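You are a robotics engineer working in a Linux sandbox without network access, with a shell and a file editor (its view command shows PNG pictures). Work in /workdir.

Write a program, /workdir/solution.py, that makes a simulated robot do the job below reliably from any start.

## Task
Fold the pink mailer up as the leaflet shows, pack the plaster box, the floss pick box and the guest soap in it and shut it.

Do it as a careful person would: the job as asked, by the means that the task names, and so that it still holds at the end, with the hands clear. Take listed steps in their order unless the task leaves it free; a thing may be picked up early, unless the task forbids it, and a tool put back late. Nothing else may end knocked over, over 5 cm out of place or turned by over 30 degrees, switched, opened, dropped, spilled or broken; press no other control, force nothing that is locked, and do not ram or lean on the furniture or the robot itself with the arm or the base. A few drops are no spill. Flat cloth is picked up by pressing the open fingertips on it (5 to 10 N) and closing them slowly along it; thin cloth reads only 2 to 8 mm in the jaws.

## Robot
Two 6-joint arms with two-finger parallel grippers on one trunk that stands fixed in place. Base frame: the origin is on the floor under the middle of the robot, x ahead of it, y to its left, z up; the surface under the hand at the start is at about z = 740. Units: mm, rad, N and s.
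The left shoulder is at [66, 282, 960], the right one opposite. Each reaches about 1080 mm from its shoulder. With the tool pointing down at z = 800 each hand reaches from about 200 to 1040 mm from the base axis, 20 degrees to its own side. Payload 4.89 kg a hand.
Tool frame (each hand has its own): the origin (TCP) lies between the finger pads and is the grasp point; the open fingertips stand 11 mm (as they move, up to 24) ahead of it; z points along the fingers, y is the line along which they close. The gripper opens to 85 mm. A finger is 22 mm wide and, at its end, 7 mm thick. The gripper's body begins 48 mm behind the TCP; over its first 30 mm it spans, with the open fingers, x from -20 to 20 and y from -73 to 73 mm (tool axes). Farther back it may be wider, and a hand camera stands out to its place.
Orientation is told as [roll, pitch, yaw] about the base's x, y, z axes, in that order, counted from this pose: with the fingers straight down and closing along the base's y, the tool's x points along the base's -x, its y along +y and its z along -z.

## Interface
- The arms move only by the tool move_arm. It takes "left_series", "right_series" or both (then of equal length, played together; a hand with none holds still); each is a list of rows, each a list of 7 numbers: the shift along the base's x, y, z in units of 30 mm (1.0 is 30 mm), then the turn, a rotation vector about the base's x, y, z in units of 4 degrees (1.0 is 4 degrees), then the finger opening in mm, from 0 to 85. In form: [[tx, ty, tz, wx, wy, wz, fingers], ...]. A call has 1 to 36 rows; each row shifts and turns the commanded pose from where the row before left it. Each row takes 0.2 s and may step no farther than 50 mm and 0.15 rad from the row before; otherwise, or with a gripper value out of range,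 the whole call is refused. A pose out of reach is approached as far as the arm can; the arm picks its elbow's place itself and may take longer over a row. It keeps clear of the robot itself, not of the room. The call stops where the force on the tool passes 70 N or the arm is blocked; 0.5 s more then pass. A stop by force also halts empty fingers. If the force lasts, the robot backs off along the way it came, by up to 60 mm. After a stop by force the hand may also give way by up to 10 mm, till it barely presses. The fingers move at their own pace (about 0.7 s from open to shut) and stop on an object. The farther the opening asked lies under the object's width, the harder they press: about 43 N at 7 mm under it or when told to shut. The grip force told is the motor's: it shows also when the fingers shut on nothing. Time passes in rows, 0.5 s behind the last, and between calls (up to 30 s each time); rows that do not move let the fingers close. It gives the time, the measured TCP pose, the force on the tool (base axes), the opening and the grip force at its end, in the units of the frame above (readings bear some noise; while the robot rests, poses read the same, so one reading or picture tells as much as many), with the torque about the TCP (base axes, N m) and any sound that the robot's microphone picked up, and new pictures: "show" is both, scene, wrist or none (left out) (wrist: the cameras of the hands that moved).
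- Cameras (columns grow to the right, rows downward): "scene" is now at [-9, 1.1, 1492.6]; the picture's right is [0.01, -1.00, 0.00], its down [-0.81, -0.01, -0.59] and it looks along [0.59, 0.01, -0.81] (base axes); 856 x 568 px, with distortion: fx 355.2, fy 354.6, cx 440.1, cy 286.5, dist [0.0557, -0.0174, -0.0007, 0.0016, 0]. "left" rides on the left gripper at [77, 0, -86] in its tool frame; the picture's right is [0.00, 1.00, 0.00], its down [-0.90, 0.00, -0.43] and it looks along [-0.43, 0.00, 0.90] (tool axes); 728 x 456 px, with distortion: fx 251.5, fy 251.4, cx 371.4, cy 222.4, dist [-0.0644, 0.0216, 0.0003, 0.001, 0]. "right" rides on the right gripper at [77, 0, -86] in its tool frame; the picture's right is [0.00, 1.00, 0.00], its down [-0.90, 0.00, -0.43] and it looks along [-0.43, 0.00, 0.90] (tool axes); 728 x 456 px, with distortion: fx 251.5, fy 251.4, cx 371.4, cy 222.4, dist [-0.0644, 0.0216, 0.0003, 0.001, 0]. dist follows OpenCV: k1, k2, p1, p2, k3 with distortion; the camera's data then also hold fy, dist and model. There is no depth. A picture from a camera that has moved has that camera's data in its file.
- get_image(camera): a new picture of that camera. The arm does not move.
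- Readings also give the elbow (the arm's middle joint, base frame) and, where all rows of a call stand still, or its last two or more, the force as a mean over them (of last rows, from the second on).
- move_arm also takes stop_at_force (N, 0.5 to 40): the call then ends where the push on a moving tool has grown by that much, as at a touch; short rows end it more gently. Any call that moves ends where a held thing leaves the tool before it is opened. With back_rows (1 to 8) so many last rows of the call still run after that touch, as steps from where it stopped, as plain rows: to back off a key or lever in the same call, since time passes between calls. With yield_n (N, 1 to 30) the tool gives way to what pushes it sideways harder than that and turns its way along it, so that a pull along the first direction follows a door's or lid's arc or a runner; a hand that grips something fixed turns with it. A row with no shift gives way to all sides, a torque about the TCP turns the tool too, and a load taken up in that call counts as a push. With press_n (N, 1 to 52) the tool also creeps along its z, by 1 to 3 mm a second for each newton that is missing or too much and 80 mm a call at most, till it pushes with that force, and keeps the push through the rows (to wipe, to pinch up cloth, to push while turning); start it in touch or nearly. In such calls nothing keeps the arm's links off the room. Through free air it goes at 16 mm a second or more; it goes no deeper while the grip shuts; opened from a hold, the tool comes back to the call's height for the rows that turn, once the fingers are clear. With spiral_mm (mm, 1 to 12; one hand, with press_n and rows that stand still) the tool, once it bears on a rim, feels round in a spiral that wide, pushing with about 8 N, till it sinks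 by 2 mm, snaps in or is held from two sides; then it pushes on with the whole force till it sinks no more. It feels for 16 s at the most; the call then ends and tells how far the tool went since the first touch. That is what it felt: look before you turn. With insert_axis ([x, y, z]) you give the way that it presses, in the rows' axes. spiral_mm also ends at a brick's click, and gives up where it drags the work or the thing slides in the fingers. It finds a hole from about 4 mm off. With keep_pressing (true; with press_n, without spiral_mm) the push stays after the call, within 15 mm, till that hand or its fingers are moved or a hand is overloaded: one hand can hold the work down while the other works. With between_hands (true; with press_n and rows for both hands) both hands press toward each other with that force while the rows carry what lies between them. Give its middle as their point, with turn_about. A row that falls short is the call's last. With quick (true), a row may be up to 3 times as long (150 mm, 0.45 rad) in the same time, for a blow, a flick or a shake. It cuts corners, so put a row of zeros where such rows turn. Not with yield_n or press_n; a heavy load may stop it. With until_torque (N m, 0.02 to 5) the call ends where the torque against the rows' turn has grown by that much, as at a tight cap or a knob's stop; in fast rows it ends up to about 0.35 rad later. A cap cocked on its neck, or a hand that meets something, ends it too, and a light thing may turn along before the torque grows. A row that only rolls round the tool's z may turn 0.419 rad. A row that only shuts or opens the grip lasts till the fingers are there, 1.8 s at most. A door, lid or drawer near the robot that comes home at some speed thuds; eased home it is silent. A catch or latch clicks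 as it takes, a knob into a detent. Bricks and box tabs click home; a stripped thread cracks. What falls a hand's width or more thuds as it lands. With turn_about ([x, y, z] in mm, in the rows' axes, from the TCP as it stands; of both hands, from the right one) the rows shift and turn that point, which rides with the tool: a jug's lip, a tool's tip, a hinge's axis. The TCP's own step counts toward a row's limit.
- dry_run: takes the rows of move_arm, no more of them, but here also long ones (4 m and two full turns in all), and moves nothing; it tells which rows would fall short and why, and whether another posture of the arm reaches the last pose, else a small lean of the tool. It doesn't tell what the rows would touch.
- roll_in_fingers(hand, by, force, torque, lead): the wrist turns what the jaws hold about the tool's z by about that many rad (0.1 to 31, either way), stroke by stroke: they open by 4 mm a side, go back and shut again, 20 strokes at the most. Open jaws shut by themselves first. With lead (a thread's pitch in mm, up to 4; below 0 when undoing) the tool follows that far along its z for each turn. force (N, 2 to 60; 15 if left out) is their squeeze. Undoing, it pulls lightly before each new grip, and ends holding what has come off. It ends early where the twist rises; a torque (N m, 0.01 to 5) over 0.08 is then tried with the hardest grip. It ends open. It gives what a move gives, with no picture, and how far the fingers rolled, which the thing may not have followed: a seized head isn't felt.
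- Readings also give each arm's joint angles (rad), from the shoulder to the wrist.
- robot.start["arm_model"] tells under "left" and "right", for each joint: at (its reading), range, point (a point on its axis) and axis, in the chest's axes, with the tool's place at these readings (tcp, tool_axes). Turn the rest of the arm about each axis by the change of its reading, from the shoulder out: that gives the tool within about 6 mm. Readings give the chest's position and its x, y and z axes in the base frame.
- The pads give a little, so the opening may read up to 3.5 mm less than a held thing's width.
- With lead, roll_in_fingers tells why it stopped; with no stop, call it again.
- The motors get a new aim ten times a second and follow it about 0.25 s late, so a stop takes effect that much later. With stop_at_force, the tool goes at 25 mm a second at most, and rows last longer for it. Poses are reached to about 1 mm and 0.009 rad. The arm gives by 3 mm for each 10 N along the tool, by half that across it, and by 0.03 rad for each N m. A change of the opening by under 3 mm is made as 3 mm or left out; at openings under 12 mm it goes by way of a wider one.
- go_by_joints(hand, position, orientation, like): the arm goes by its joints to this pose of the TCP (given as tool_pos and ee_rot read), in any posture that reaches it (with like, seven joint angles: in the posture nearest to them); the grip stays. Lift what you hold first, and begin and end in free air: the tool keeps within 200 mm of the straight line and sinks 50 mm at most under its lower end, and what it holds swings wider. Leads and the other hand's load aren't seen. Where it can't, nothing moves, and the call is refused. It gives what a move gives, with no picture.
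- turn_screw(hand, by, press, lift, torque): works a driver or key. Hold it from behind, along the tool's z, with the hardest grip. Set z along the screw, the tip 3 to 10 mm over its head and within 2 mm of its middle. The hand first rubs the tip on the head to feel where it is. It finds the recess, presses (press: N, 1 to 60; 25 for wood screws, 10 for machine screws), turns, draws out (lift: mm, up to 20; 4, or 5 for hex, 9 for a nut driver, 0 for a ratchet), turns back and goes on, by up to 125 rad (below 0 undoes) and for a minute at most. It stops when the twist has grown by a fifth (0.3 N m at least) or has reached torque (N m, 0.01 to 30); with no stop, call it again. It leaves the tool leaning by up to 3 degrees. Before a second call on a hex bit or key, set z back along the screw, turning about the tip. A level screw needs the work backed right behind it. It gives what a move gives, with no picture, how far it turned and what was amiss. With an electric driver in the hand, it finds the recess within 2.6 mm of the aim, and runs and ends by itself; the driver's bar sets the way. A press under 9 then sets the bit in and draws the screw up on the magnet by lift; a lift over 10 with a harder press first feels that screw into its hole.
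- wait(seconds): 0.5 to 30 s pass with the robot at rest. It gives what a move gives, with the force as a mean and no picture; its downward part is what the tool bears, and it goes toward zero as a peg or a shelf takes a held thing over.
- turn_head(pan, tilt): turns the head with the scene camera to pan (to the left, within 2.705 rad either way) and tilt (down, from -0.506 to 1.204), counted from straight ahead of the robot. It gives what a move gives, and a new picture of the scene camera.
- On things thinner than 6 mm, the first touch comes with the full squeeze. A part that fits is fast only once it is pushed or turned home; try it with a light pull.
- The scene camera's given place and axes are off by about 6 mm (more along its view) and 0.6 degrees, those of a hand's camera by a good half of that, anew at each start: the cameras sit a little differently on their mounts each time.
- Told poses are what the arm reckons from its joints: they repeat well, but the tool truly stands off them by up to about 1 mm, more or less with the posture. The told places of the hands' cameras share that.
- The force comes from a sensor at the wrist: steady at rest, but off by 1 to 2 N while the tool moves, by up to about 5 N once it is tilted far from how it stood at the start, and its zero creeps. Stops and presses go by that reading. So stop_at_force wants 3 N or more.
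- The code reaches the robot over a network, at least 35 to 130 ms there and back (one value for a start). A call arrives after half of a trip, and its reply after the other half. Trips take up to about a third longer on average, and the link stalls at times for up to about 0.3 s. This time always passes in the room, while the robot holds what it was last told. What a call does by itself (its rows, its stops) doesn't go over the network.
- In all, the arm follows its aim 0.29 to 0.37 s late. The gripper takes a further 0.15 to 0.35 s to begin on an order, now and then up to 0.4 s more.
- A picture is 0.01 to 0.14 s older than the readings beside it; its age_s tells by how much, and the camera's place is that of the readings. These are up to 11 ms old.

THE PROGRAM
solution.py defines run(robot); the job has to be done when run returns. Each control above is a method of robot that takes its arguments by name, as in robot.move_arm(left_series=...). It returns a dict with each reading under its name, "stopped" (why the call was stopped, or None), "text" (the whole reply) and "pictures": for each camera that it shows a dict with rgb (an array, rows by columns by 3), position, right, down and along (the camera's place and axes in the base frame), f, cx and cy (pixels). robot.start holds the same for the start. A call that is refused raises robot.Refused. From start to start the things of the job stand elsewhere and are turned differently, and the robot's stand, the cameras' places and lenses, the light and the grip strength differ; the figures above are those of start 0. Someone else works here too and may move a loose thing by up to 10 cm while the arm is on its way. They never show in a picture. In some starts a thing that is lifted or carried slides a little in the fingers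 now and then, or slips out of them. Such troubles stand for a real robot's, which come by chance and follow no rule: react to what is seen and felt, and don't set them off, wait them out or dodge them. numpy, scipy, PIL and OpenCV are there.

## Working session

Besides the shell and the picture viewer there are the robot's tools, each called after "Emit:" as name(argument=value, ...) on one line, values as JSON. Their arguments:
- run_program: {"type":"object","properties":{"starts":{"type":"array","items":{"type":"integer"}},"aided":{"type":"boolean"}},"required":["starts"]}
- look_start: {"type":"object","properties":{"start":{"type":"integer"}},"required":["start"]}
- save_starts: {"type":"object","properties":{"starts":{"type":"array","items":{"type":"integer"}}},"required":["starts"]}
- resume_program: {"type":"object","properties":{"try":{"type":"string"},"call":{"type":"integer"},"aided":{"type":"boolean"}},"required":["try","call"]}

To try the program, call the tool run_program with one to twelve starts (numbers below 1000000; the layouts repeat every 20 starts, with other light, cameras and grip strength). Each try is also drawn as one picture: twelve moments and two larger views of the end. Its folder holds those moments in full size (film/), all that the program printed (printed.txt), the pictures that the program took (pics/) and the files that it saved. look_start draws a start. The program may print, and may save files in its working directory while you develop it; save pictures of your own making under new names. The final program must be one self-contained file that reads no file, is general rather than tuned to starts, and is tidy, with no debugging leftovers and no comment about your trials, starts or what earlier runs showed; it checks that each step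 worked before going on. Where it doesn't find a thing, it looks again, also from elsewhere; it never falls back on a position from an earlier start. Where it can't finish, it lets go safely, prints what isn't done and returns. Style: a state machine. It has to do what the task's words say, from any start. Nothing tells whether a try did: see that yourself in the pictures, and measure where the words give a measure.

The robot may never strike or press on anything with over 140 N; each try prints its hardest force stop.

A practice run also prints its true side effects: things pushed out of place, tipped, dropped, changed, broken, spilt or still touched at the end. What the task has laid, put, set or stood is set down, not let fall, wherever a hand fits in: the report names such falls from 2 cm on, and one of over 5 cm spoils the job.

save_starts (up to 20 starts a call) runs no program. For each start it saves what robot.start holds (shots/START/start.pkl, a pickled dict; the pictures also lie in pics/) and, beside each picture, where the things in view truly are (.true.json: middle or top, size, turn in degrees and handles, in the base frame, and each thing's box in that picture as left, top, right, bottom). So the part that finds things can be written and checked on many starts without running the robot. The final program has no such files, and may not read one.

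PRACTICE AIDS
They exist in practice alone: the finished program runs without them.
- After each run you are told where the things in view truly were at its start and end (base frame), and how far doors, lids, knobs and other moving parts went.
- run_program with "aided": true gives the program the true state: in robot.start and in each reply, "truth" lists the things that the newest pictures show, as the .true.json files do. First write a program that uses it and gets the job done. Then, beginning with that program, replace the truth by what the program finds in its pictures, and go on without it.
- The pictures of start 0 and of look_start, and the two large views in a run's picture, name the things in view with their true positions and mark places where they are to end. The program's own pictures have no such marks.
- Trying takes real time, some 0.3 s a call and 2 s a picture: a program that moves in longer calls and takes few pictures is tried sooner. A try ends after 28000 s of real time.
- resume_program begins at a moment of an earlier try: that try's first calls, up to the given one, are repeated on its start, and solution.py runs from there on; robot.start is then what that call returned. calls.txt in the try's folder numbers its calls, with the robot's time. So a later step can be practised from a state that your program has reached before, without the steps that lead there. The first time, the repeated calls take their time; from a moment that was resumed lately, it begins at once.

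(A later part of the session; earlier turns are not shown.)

View /tmp/a.png

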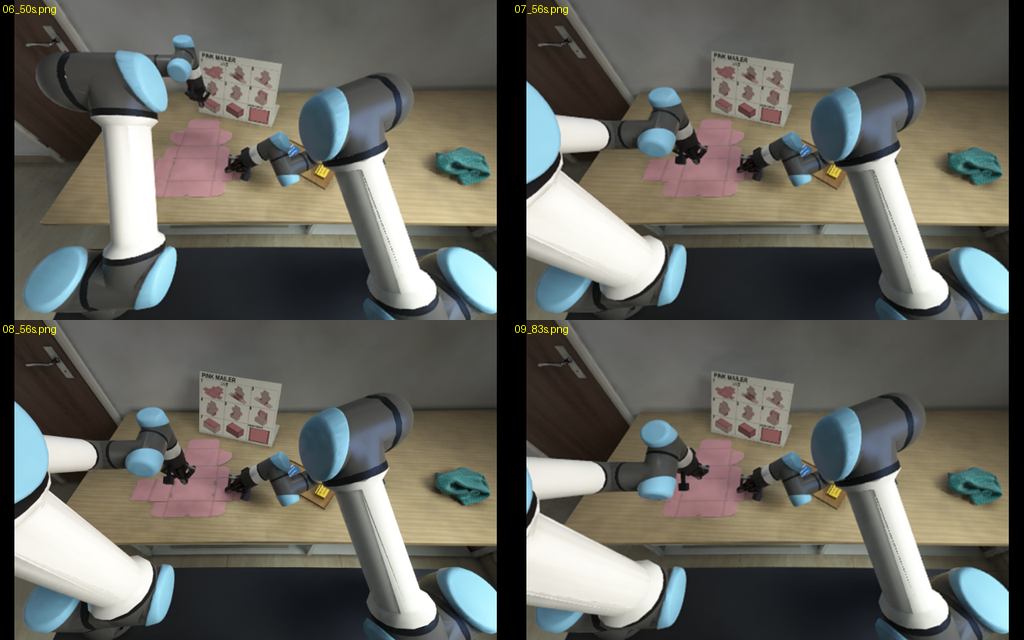

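```bash
cd /workdir && ls -la . dev runs && cat dev/lib2.py
```

```text
.:
total 40
drwxr-xr-x  7 agent agent 4096 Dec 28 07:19 .
drwxr-xr-x 22 root  root  4096 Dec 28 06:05 ..
drwxr-xr-x  2 agent agent 4096 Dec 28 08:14 dev
drwxr-xr-x  2 agent agent 4096 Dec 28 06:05 pics
drwxr-xr-x 13 agent agent 4096 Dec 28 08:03 runs
drwxr-xr-x 22 agent agent 4096 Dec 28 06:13 shots
-rw-r--r--  1 agent agent 7737 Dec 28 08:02 solution.py
drwxr-xr-x  3 agent agent 4096 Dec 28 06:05 start0

dev:
total 40
drwxr-xr-x 2 agent agent 4096 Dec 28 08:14 .
drwxr-xr-x 7 agent agent 4096 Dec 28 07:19 ..
-rw-r--r-- 1 agent agent 1767 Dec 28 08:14 kin.py
-rwxr-xr-x 1 agent agent  100 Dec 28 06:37 last.sh
-rw-r--r-- 1 agent agent 1182 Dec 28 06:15 lib0.py
-rw-r--r-- 1 agent agent 3277 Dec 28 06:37 lib1.py
-rw-r--r-- 1 agent agent 6624 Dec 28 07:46 lib2.py
-rw-r--r-- 1 agent agent  625 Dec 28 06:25 mont.py
-rw-r--r-- 1 agent agent  911 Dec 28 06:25 vis.py

runs:
total 52
drwxr-xr-x 13 agent agent 4096 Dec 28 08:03 .
drwxr-xr-x  7 agent agent 4096 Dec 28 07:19 ..
drwxr-xr-x  4 agent agent 4096 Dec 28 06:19 002_start0
drwxr-xr-x  4 agent agent 4096 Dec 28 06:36 003_start0
drwxr-xr-x  4 agent agent 4096 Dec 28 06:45 004_start0
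drwxr-xr-x  4 agent agent 4096 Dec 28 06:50 005_start0
drwxr-xr-x  4 agent agent 4096 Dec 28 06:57 006_start0
drwxr-xr-x  4 agent agent 4096 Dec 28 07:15 007_start0
drwxr-xr-x  4 agent agent 4096 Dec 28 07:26 008_start0
drwxr-xr-x  4 agent agent 4096 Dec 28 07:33 009_start0
drwxr-xr-x  4 agent agent 4096 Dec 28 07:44 010_start0
drwxr-xr-x  4 agent agent 4096 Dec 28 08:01 011_start0
drwxr-xr-x  4 agent agent 4096 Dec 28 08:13 012_start0
import numpy as np, json, time
from scipy.spatial.transform import Rotation as Rot
np.set_printoptions(precision=1,suppress=True,linewidth=200)
R0=np.diag([-1.,1,-1])
X,Y,Z=np.eye(3)
A=lambda *v:np.array(v,float)
sin=lambda d:np.sin(np.radians(d)); cos=lambda d:np.cos(np.radians(d))
def rot(axis,deg):
    a=np.array(axis,float); return Rot.from_rotvec(a/np.linalg.norm(a)*np.radians(deg)).as_matrix()
def ori(yaw=0,lu=0,lv=0):
    """yaw about w; then the wrist leans toward +u by lu and toward +v by lv"""
    l=np.hypot(lu,lv); R=rot(Z,yaw)@R0
    return R if l<1e-6 else rot([-lv,lu,0],l)@R
def tipz(o): return 11+np.sqrt(57.5**2-(37-(85-o)/2)**2)-44
def pose_of(r,h):
    return np.array(r[h+'_tool_pos'],float), Rot.from_euler('xyz',r[h+'_ee_rot']).as_matrix()@R0
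LOG=open('log.txt','w')
def print(*a):
    LOG.write(' '.join(str(x) for x in a)+'\n'); LOG.flush()
SHORT={'front wall':'F','back wall':'B','lid':'lid','tuck flap':'flap'}
H=('left','right')
class Bot:
    def __init__(s,robot):
        s.robot=robot; s.r=robot.start; s.n=0
        s.cmd={h:pose_of(s.r,h) for h in H}
        s.grip={h:float(np.clip(s.r[h+'_opening'],0,85)) for h in H}
        for h in H:
            if s.grip[h]<2: s.grip[h]=0
        s.T={}; s.C=A(0,0,740); s.M=np.eye(3); s.ang={}
        s.note(robot.start)
    def note(s,r):
        for t in r.get('truth',[]):
            n=t['name'].replace('pink mailer ',''); s.T[n]=t
            if 'now' in t: s.ang[SHORT.get(n,''.join(w[0] for w in n.split()))]=t['now']
    def angles(s,cam='scene',tag='',frame=False):
        r=s.robot.get_image(camera=cam); s.note(r); s.n+=1
        o=[]
        for t in r['truth']:
            n=t['name'].replace('pink mailer ','')
            if 'now' in t and abs(t['now'])>0.6: o.append(SHORT.get(n,''.join(w[0] for w in n.split()))+'=%.0f'%t['now'])
            if n=='pink mailer': o.append('M%s yaw%.0f tilt%s'%([int(v) for v in t['centre']],t['yaw']+90,t['tilt']))
        print('  #%d'%s.n,tag,' '.join(o))
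        if frame: s.frame()
    def frame(s):
        m=s.T['pink mailer']; s.C=A(*m['centre'][:2],740); s.M=rot(Z,m['yaw']+90)
    def W(s,p): return s.C+s.M@np.array(p,float)
    def pose(s,p,R,o=0,f=(0,0,0)):
        """the point f of the fingertips' end plane stands at p (mailer frame)"""
        return (s.W(p-R@(A(*f)+[0,0,tipz(o)])),s.M@R,o)
    def tip(s,h):
        p,R=pose_of(s.r,h); return s.M.T@(p+R[:,2]*tipz(np.clip(s.r[h+'_opening'],0,85))-s.C)
    def rows(s,h,way,step=45,rstep=0.14):
        p0,Rr=s.cmd[h]; rows=[]
        for w in way:
            p=np.array(w[0],float); R=Rr if len(w)<2 or w[1] is None else w[1]
            if len(w)>2 and w[2] is not None: s.grip[h]=w[2]
            rv=Rot.from_matrix(R@Rr.T).as_rotvec()
            n=int(max(1,np.ceil(np.linalg.norm(p-p0)/(w[3] if len(w)>3 else step)),np.ceil(np.linalg.norm(rv)/rstep)))
            rows+=[[float(v) for v in list((p-p0)/n/30)+list(np.degrees(rv)/n/4)+[s.grip[h]]]]*n
            p0,Rr=p,R
        s.cmd[h]=(p0,Rr)
        return rows
    def move(s,left=None,right=None,step=45,show=None,tag=None,both=False,**kw):
        ser={h:s.rows(h,w,step) for h,w in(('left',left),('right',right)) if w}
        n=max(len(v) for v in ser.values())
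        for h in ser: ser[h]=ser[h]+[[0]*6+[s.grip[h]]]*(n-len(ser[h]))
        for i in range(0,n,36):
            a={h+'_series':v[i:i+36] for h,v in ser.items()}
            if show and i+36>=n: a['show']=show
            s.r=s.robot.move_arm(**a,**kw); s.note(s.r); s.n+=1
            extra=[l for l in s.r['text'].split('\n')[2:] if not l.startswith(('left','right','chest','head','stop','clock'))]
            if extra: print('   !!',extra)
            if s.r['stopped']: break
        if s.r['stopped'] or 'press_n' in kw:
            for h in ser: s.cmd[h]=(pose_of(s.r,h)[0],s.cmd[h][1] if 'stop_at_force' in kw or 'press_n' in kw else pose_of(s.r,h)[1])
        bad=s.r['stopped'] and 'as was asked' not in s.r['stopped']
        if tag is not None or bad:
            print(s.n,tag,' | '.join('%s tip%s e%s F%s%s'%(h[0],s.tip(h),s.M.T@(s.r[h+'_tool_pos']-s.cmd[h][0]),s.M.T@np.array(s.r[h+'_force']),' o%.1f'%s.r[h+'_opening'] if s.grip[h] not in(0,85) or 2<s.r[h+'_opening']<83 else '') for h in (H if both else ser)),s.r['stopped'][:200] if bad else 'touch' if s.r['stopped'] else '')
        return s.r
    def go(s,h,*way,**kw): return s.move(**{h:list(way)},**kw)
    def rel(s,h,d,**kw): return s.go(h,(s.cmd[h][0]+s.M@np.array(d,float),),**kw)
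    def sync(s,h): s.cmd[h]=pose_of(s.r,h)
    def hold(s,h,u,v,R,f=30,o=0,high=120):
        low=11*abs(R[2,0])+(o/2+7)*abs(R[2,1])
        s.go(h,s.pose(A(u,v,high),R,o),s.pose(A(u,v,low+6),R,o))
        s.go(h,(s.cmd[h][0],),(s.cmd[h][0],),(s.cmd[h][0],),press_n=f,insert_axis=[0,0,-1],keep_pressing=True,tag='hold')
    def unhold(s,h,up=40):
        s.rel(h,[0,0,up]); s.sync(h)
    def lift(s,h,hinge,d,L,yaw,push,to,high=60,shrink=0):
        """friction lift: hinge point (u,v), d outward direction, L hinge to edge"""
        hinge=A(*hinge,0); d=A(*d,0); R=ori(yaw); half=11*abs(R[:,0]@d)+7*abs(R[:,1]@d)
        s.go(h,s.pose(hinge+d*(L+half+6)+[0,0,high],R),s.pose(hinge+d*(L+half+6)+[0,0,3],R))
        s.rel(h,[0,0,-6],step=0.7,stop_at_force=4,tag='table')
        s.rel(h,[0,0,0.4])
        s.rel(h,-d*12,step=1.2,stop_at_force=4,tag='edge')
        p=s.cmd[h][0]
        s.go(h,(p-s.M@d*push,),step=2,tag='push')
        way=[(p+s.M@(d*((L-push-shrink*t/to)*cos(t)-L)+Z*((L-push-shrink*t/to)*sin(t)+0.5)),) for t in np.linspace(0,to,int(to*L/57/(4+L/40))+2)[1:]]
        s.go(h,*way,tag='arc')
    def sweep_pose(s,hinge,d,L,yaw,th,depth,lean):
        hinge=A(*hinge,1.5); d=A(*d,0); R=ori(yaw,*(d[:2]*lean)); R1=ori(yaw); half=11*abs(R1[:,0]@d)+7*abs(R1[:,1]@d)
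        e=d*cos(th)+Z*sin(th); n=d*sin(th)-Z*cos(th); f=d*sin(lean)+Z*cos(lean); fn=d*cos(lean)-Z*sin(lean)
        K=hinge+1.5*n+(L*e-depth*f if th+lean<90 else (L-depth)*e)
        return s.pose(K+fn*half*(1 if n@f<0.999 and th+lean<180 else -1),R)
    def ear(s,h,sgn,side,th,to,yaw,hh=20,r=42):
        R=ori(yaw,0,side*52)
        e=A(sgn*cos(th),0,sin(th)); n=A(-sgn*sin(th),0,cos(th)); v=A(0,side,0)
        O=A(sgn*61.5,side*95,1.5)+e*hh
        def at(a): return O+r*(v*cos(a)+n*sin(a))+1.5*(v*sin(a)-n*cos(a))+v*4.3-n*11*np.clip((90-a)/20,-1,1)
        p0=at(0)-n*14
        s.go(h,s.pose(p0+v*70+Z*60,R),s.pose(p0+v*30,R),s.pose(p0,R),tag='ear0')
        s.go(h,*[s.pose(at(a),R) for a in np.arange(0,to+1,10)],tag='ear',step=12)
        s.angles(h)
        s.go(h,s.pose(at(130),R),s.pose(at(90)+v*10,R),s.pose(at(90)+v*70+Z*40,R),step=20)
```

```bash
cd /workdir && cat dev/kin.py dev/vis.py dev/mont.py dev/last.sh; cat shots/0/pics/000_scene.true.json | head -c 6000
```

```text
import numpy as np, pickle
from scipy.spatial.transform import Rotation as Rot
R0=np.diag([-1.,1,-1])
class Arm:
    def __init__(s,start,h):
        m=start['arm_model'][h]; s.keep=[0,1,3,4,5,6]
        c=np.array([0,0,960.])
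        s.at=np.array(m['at'])[s.keep]; s.rng=np.array(m['range'])[s.keep]
        s.pt=np.array(m['point'])[s.keep]+c; s.ax=np.array(m['axis'])[s.keep]
        s.tcp=np.array(m['tcp'])+c; s.R=np.array(m['tool_axes']).T
    def fk(s,q):
        R=np.eye(3); t=np.zeros(3); P=[];Ax=[]
        for i in range(6):
            p=R@s.pt[i]+t; a=R@s.ax[i]; P.append(p); Ax.append(a)
            Ri=Rot.from_rotvec(a/np.linalg.norm(a)*(q[i]-s.at[i])).as_matrix()
            R=Ri@R; t=Ri@(t-p)+p
        return R@s.tcp+t,R@s.R,np.array(P),np.array(Ax)
    def ik(s,p,R,q=None):
        q=s.at.copy() if q is None else q.copy()
        for it in range(100):
            t,Rq,P,Ax=s.fk(q)
            e=np.r_[(p-t)/300,Rot.from_matrix(R@Rq.T).as_rotvec()]
            if np.linalg.norm(e)<1e-4: return q,True
            J=np.r_[np.cross(Ax,t-P).T/300,Ax.T]
            dq=J.T@np.linalg.solve(J@J.T+1e-4*np.eye(6),e)
            q+=dq*min(1,0.3/np.abs(dq).max())
        return q,False
if __name__=='__main__':
    np.set_printoptions(precision=2,suppress=True)
    st=pickle.load(open('/workdir/shots/0/start.pkl','rb'))
    L=Arm(st,'left')
    print(L.rng)
    print(L.ik(np.array([349.5,341.1,779.3]),R0))
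    print(L.ik(np.array([322,371.5,791.]),R0))
    print(L.ik(np.array([317,371.5,770.]),R0))
    Rl=Rot.from_rotvec([0,-np.radians(20),0]).as_matrix()@R0
    for p in ([506-160,286,754],[506-100,286,800],[506-28,286,777],[506-21,297,854]):
        q,ok=L.ik(np.array(p,float)-Rl[:,2]*24,Rl); print(p,q,ok,L.fk(q)[2][3:].round().tolist())
import numpy as np, json, cv2
from PIL import Image
def load(f):
    c=json.load(open(f.replace('.png','.json')))
    c['rgb']=np.array(Image.open(f).convert('RGB'))
    for k in('position','right','down','along','dist'): c[k]=np.array(c[k],float)
    return c
def project(c,P):
    d=np.asarray(P,float)-c['position']
    z=d@c['along']; z=np.where(z<1e-3,1e-3,z); x=d@c['right']/z; y=d@c['down']/z
    k1,k2,p1,p2,k3=c['dist']; r2=x*x+y*y; s=1+k1*r2+k2*r2**2+k3*r2**3
    xd=x*s+2*p1*x*y+p2*(r2+2*x*x); yd=y*s+p1*(r2+2*y*y)+2*p2*x*y
    u=c['f']*xd+c['cx']; v=c['fy']*yd+c['cy']
    u=np.where(r2>4,-1000,u)
    return np.stack([u,v],-1)
def rect(c,x0,x1,y0,y1,z,res):
    xs=np.arange(x1,x0,-res); ys=np.arange(y1,y0,-res)
    X,Y=np.meshgrid(xs,ys,indexing='ij')
    uv=project(c,np.stack([X,Y,np.full_like(X,z)],-1)).astype(np.float32)
    return cv2.remap(c['rgb'],uv[...,0],uv[...,1],cv2.INTER_CUBIC),uv
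import sys
from PIL import Image, ImageDraw
# usage: mont.py out cols scale rot files...
out,cols,sc,rot=sys.argv[1],int(sys.argv[2]),float(sys.argv[3]),int(sys.argv[4])
ims=[]
for f in sys.argv[5:]:
    im=Image.open(f).convert('RGB')
    if rot: im=im.rotate(rot,expand=True)
    im=im.resize((int(im.width*sc),int(im.height*sc)),Image.LANCZOS)
    ImageDraw.Draw(im).text((3,3),f.split('/')[-1],fill=(255,255,0))
    ims.append(im)
w=max(i.width for i in ims);h=max(i.height for i in ims)
W=Image.new('RGB',(w*cols,h*((len(ims)+cols-1)//cols)))
for k,im in enumerate(ims): W.paste(im,((k%cols)*w,(k//cols)*h))
W.save(out)
#!/bin/bash
d=$(ls -d /workdir/runs/* | tail -1); echo $d $(date +%T); cat $(find $d -name log.txt)
{"time_s": 0.0, "things": [{"name": "pink mailer", "centre": [506.0, 311.0, 741.0], "size": [196.0, 123.0, 3.0], "yaw": -90.0, "tilt": 0, "foot_top_z": [740.0, 743.0], "box": [271, 281, 360, 323]}, {"name": "plaster box", "centre": [592.0, -132.0, 752.0], "size": [90.0, 50.0, 17.0], "yaw": 140.0, "tilt": 0, "foot_top_z": [744.0, 761.0], "box": [472, 256, 508, 288]}, {"name": "pink mailer inside", "top": [510.0, 311.0, 743.0], "size": [152.0, 96.0], "yaw": -90.0}, {"name": "floss pick box", "centre": [542.0, -198.0, 752.0], "size": [85.0, 48.0, 17.0], "yaw": 143.0, "tilt": 0, "foot_top_z": [744.0, 761.0], "box": [501, 270, 534, 304]}, {"name": "guest soap", "centre": [492.0, -264.0, 753.0], "size": [75.0, 46.0, 18.0], "yaw": 146.0, "tilt": 0, "foot_top_z": [744.0, 762.0], "box": [532, 286, 563, 319]}, {"name": "order tray", "centre": [542.0, -198.0, 746.0], "size": [150.0, 270.0, 12.0], "yaw": 143.0, "tilt": 0, "foot_top_z": [740.0, 752.0], "box": [458, 247, 579, 337]}, {"name": "pink mailer back wall", "centre": [606.0, 311.0, 741.0], "moves": "turns", "axis":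 [0.01, -1.0, 0.0], "pivot": [567.0, 311.0, 741.0], "now": -0.0, "shut_open": [90.0, 0.0], "box": [285, 259, 362, 282]}, {"name": "grey tub", "centre": [568.0, -475.0, 760.0], "size": [110.0, 130.0, 40.0], "yaw": -90.0, "tilt": 0, "foot_top_z": [740.0, 780.0], "box": [595, 253, 660, 301]}, {"name": "pink mailer right back ear", "centre": [605.0, 188.0, 741.0], "handles": [[601.0, 167.0, 741.0]], "moves": "turns", "axis": [-1.0, -0.01, 0.0], "pivot": [607.0, 216.0, 741.0], "now": 0.0, "shut_open": [90.0, 0.0], "box": [359, 260, 382, 281]}, {"name": "pink mailer right outer wall", "centre": [507.0, 174.0, 741.0], "moves": "turns", "axis": [-1.0, -0.01, 0.0], "pivot": [506.0, 212.0, 741.0], "now": -0.0, "shut_open": [90.0, 0.0], "box": [354, 281, 390, 323]}, {"name": "pink mailer front wall", "centre": [406.0, 310.0, 741.0], "moves": "turns", "axis": [-0.01, 1.0, 0.0], "pivot": [444.0, 310.0, 741.0], "now": 0.0, "shut_open": [90.0, 0.0], "box": [263, 322, 352, 352]}, {"name": "pink mailer left back ear", "centre": [604.0, 434.0, 741.0], "handles": [[600.0, 456.0, 741.0]], "moves": "turns", "axis": [1.0, 0.01, 0.0], "pivot": [606.0, 406.0, 741.0], "now": 0.0, "shut_open": [90.0, 0.0], "box": [264, 260, 293, 281]}, {"name": "pink mailer left outer wall", "centre": [505.0, 448.0, 741.0], "moves": "turns", "axis": [1.0, 0.01, 0.0], "pivot": [505.0, 409.0, 741.0], "now": 0.0, "shut_open": [90.0, 0.0], "box": [237, 281, 284, 324]}, {"name": "pink mailer lid", "centre": [704.0, 312.0, 741.0], "moves": "turns", "axis": [0.01, -1.0, 0.0], "pivot": [644.0, 311.0, 741.0], "now": 0.0, "shut_open": [90.0, 0.0], "box": [296, 228, 365, 259]}, {"name": "pink mailer right wall top", "centre": [507.0, 132.0, 741.0], "moves": "turns", "axis": [-1.0, -0.01, 0.0], "pivot": [507.0, 135.0, 741.0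], "now": 0.0, "shut_open": [90.0, 0.0], "box": [386, 282, 391, 321]}, {"name": "pink mailer right front ear", "centre": [408.0, 187.0, 741.0], "handles": [[412.0, 166.0, 741.0]], "moves": "turns", "axis": [-1.0, -0.01, 0.0], "pivot": [406.0, 215.0, 741.0], "now": -0.0, "shut_open": [90.0, 0.0], "box": [347, 322, 375, 350]}]}
```

View /workdir/start0/pics/000_scene.png

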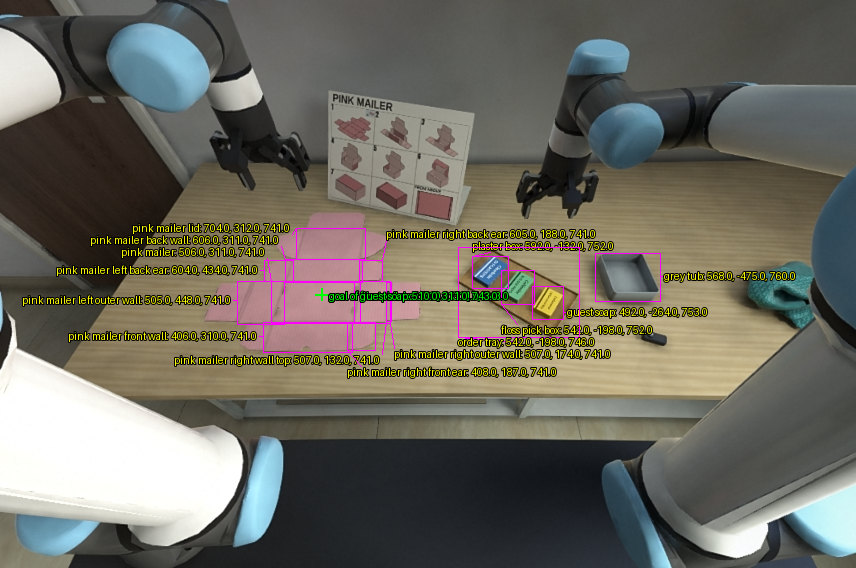

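```bash
cd /workdir && ls runs/002_start0 runs/002_start0/pics runs/012_start0 runs/012_start0/pics; cat runs/012_start0/log.txt; tail -30 solution.py; cat runs/006_start0/log.txt; ls /tmp/*.png
```

```text
runs/002_start0:
calls.txt
film
film.png
pics
printed.txt
solution.py

runs/002_start0/pics:
000_left.json
000_left.png
000_right.json
000_right.png
000_scene.json
000_scene.png
001_left.json
001_left.png
002_left.json
002_left.png
003_left.json
003_left.png
005_left.json
005_left.png
006_left.json
006_left.png
007_left.json
007_left.png
009_left.json
009_left.png
010_left.json
010_left.png
011_left.json
011_left.png
014_left.json
014_left.png
015_left.json
015_left.png
017_left.json
017_left.png
018_left.json
018_left.png
019_left.json
019_left.png
021_left.json
021_left.png

runs/012_start0:
calls.txt
film
film.png
log.txt
pics
printed.txt
solution.py

runs/012_start0/pics:
000_left.json
000_left.png
000_right.json
000_right.png
000_scene.json
000_scene.png
012_left.json
012_left.png
014_left.json
014_left.png
023_left.json
023_left.png
025_left.json
025_left.png
034_left.json
034_left.png
036_left.json
036_left.png
045_left.json
045_left.png
047_left.json
047_left.png
2 hold r tip[ -0.5 -19.7   5. ] e[0. 0. 0.] F[-0.7 -3.5 26. ] 
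6 edge l tip[-149.   -26.4    0.5] e[0. 0. 0.] F[0.2 0.1 0. ] touch
7 push l tip[-148.1  -26.    -0.2] e[-3.3  0.4 -0.7] F[-8.5  1.7  2.5] 
8 up 6 6 l tip[-148.   -25.8    4.7] e[-3.4  0.6 -1.8] F[-7.8  0.4 -1.2] 
  #9  M[507, 311, 741] yaw0 tilt0 F=4
  #11  M[507, 311, 741] yaw0 tilt0 F=1
15 edge l tip[-149.1  -24.5    0.2] e[0. 0. 0.] F[0.1 0.6 0.3] touch
16 push l tip[-149.   -24.5   -0.2] e[-4.1  0.  -0.4] F[-10.6  -1.5   2.7] 
17 up 6 12 l tip[-148.   -24.8   10.3] e[-4.  -0.3 -1.9] F[-10.    1.5  -0.8] 
  #18  M[507, 311, 741] yaw0 tilt0 F=8
  #20  M[507, 311, 741] yaw0 tilt0
24 edge l tip[-154.6  -24.4    0.2] e[0. 0. 0.] F[0.4 0.5 0.3] touch
25 push l tip[-149.7  -24.3    0.4] e[0.4 0.1 0.2] F[-0.2  0.1  0.1] 
26 up 3 12 l tip[-148.5  -24.9   12. ] e[ 0.7 -0.5 -0.2] F[0.3 0.2 0. ] 
  #27  M[507, 311, 741] yaw0 tilt0
  #29  M[507, 311, 741] yaw0 tilt0
33 edge l tip[-149.9  -25.6    0.4] e[0. 0. 0.] F[-0.6  0.3 -0.2] touch
34 push l tip[-148.6  -25.6   -0.1] e[-3.   0.  -0.5] F[-8.4 -2.3  1.8] 
35 up 1.5 12 l tip[-148.   -25.4   10.2] e[-3.2  0.2 -2.2] F[-7.6 -2.2 -1.4] 
  #36  M[507, 311, 741] yaw0 tilt0 F=8
  #38  M[507, 311, 741] yaw0 tilt0
40 touch l tip[-99.9  60.2   2.7] e[0. 0. 0.] F[ 0.1 -0.2  0.7] touch
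41 press l tip[-100.1   60.1    2.5] e[-0.2 -0.1  2.8] F[-0.5  0.7  8.1] 
42 drag l tip[-98.3  59.7   2.4] e[-2.3 -0.5  2.7] F[-6.1  0.4  9.8] 
43 drag l tip[-93.8  60.4   2.6] e[-1.8  0.2  2.9] F[-6.3 -1.  10.5] 
44 drag l tip[-90.2  59.8   2.3] e[-2.2 -0.4  2.6] F[-7.3  0.7 12.3] 
47 touch l tip[-184.7   60.8   26.9] e[ 5.3  0.8 30.9] F[ 0.3 -0.1  0.1] 
48 press l tip[-184.7   60.8   26.9] e[ 5.3  0.8 33.9] F[0.5 0.1 0.2] 
49 drag l tip[-180.5   60.2   26.4] e[ 5.5  0.2 33.4] F[-1.  -0.5 -0.3] 
50 drag l tip[-176.5   60.3   26.7] e[ 5.5  0.3 33.7] F[-0.4  0.5 -0.1] 
51 drag l tip[-172.2   61.    27. ] e[ 5.8  1.  34. ] F[ 0.  -0.1 -0.4] 
        O=A(sgn*61.5,side*95,1.5)+e*hh
        def at(a): return O+r*(v*cos(a)+n*sin(a))+1.5*(v*sin(a)-n*cos(a))+v*4.3-n*11*np.clip((90-a)/20,-1,1)
        p0=at(0)-n*14
        s.go(h,s.pose(p0+v*70+Z*60,R),s.pose(p0+v*30,R),s.pose(p0,R),tag='ear0')
        s.go(h,*[s.pose(at(a),R) for a in np.arange(0,to+1,10)],tag='ear',step=12)
        s.angles(h)
        s.go(h,s.pose(at(130),R),s.pose(at(90)+v*10,R),s.pose(at(90)+v*70+Z*40,R),step=20)
def run(robot):
    b=Bot(robot); b.frame()
    b.hold('right',0,-20,ori(0,0,-35),high=150,f=35)
    h='left'; R=ori(0); L=77; d=A(-1,0,0)
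    def edge():
        b.go(h,b.pose(A(-158,-25,30),R),b.pose(A(-158,-25,3),R))
        b.rel(h,[0,0,-6],step=0.7,stop_at_force=4)
        b.rel(h,[0,0,0.3])
        b.rel(h,-d*14,step=1.2,stop_at_force=4,tag='edge')
        b.rel(h,-d*4.5,step=2,tag='push')
    for step,dz in ((6,6),(6,12),(3,12),(1.5,12)):
        edge()
        b.rel(h,[0.5*dz*dz/77,0,dz],step=step,tag='up %s %s'%(step,dz)); b.angles('left')
        b.rel(h,[-15,0,0]); b.angles('left',frame=True)
        if b.ang['F']>1.5:
            b.go(h,b.pose(A(-150,-25,40),R),b.pose(A(-125,-25,40),R),b.pose(A(-125,-25,1),R),b.pose(A(-125,-25,30),R)); b.angles('left')
    # friction of the pad on card and table
    for u,v in ((-100,60),(-190,60)):
        b.go(h,b.pose(A(u,v,30),R),b.pose(A(u,v,6),R))
        b.rel(h,[0,0,-10],step=0.7,stop_at_force=4,tag='touch')
        b.rel(h,[0,0,-3],tag='press')
        for i in range(3): b.rel(h,[4,0,0],step=2,tag='drag')
        b.rel(h,[0,0,20]); b.sync(h)
above t=3 l [349.1 286.  779. ] err[-0.6  0.4  0. ] F[0.1 0.  0.2] o0.0 | r [555.7 275.9 902.6] err[0.  0.8 0.1] F[3.5 0.7 1.3] o85.1  
r down t=5 r [555.6 275.9 762.1] err[-0.1  0.8 -0.4] F[3.3 1.  1.2] o85.1  
r press t=6 r [555.3 276.1 758.6] err[0. 0. 0.] F[2.6 0.2 6.5] o85.7  
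l near t=8 l [349.2 285.6 766.8] err[-0.5  0.  -0.2] F[ 0.1 -0.2  0.5] o0.0  
l touch t=10 l [349.4 285.6 764.2] err[0. 0. 0.] F[ 0.  -0.3 -0.3] o0.0 | r [555.5 276.2 758.1] err[ 0.2  0.1 -0.5] F[-2.4 -4.1 33.3] o85.7 stopped in row 8 (left hand): the force on the tool changed by as much as was asked; the c 
l up t=11 l [349.4 285.6 764.4] err[ 0.   0.  -0.3] F[ 0.   0.2 -0.2] o0.0  
l edge t=14 l [356.9 285.2 764.6] err[0. 0. 0.] F[-2.2  1.   0.3] o0.0 | r [555.6 276.2 758.1] err[ 0.3  0.1 -0.5] F[-2.2 -4.1 33.5] o85.7 stopped in row 11 (left hand): the force on the tool changed by as much as was asked; the  
l push t=15 l [357.  285.2 764.3] err[-1.9  0.  -0.3] F[-5.6  0.5  2.3] o0.0  
l push t=16 l [357.3 285.1 764.4] err[-3.6 -0.1 -0.2] F[-8.7  1.   2.3] o0.0  
l push t=17 l [358.3 285.5 764.1] err[-4.6  0.3 -0.5] F[-11.4   0.9   1.9] o0.0  
l push t=18 l [360.  285.3 764. ] err[-4.9  0.1 -0.6] F[-13.6   1.    2.6] o0.0  
  ##  M[509.0, 311.0, 741.0] yaw0 tilt0
th4 t=19 l [361.  285.6 769.3] err[-4.1  0.4 -1.6] F[-10.7   0.8  -0.8] o0.0  
  ##  M[510.0, 311.0, 741.0] yaw0 tilt0 F=4
th8 t=20 l [361.7 285.8 774.4] err[-3.9  0.6 -1.3] F[-11.5   1.5  -1.1] o0.0  
  ##  M[510.0, 311.0, 741.0] yaw0 tilt0 F=8
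th12 t=21 l [362.3 285.7 778.7] err[-4.1  0.5 -1.7] F[-11.6   1.3  -1.2] o0.0  
  ##  M[510.0, 311.0, 741.0] yaw0 tilt0 F=11
th20 t=22 l [364.8 285.5 788. ] err[-4.3  0.3 -1.7] F[-11.3   1.   -1.3] o0.0  
  ##  M[510.0, 311.0, 741.0] yaw0 tilt0 F=18
th30 t=24 l [369.6 285.5 799.9] err[-4.5  0.3 -0.7] F[-13.    1.6   2.5] o0.0  
  ##  M[510.0, 311.0, 741.0] yaw0 tilt0 F=28
th45 t=26 l [380.2 285.7 815.7] err[-4.9  0.5  0.8] F[-14.3   1.2   6.7] o0.0  
  ##  M[510.0, 311.0, 741.0] yaw0 tilt0 F=42
th60 t=27 l [395.7 285.6 829.3] err[-3.7  0.4  3.4] F[-13.9   1.9  14.2] o0.0  
  ##  M[510.0, 311.0, 741.0] yaw0 tilt0 F=58
90 t=28 l [436.  285.8 841. ] err[ 4.3  0.6 22. ] F[-3.4  1.5 59.2] o0.0  
  ##  M[510.0, 311.0, 741.0] yaw0 tilt0 F=90
rel t=30 l [366.3 285.6 818. ] err[-0.4  0.4 -1. ] F[-0.2 -0.3  0.1] o0.0  
  ##  M[510.0, 311.0, 741.0] yaw0 tilt0 F=43
  ##  M[510.0, 311.0, 741.0] yaw0 tilt0 F=43
/tmp/a.png
/tmp/b.png
/tmp/leaf.png
/tmp/m0.png
/tmp/m1.png
/tmp/mosaic.png
```

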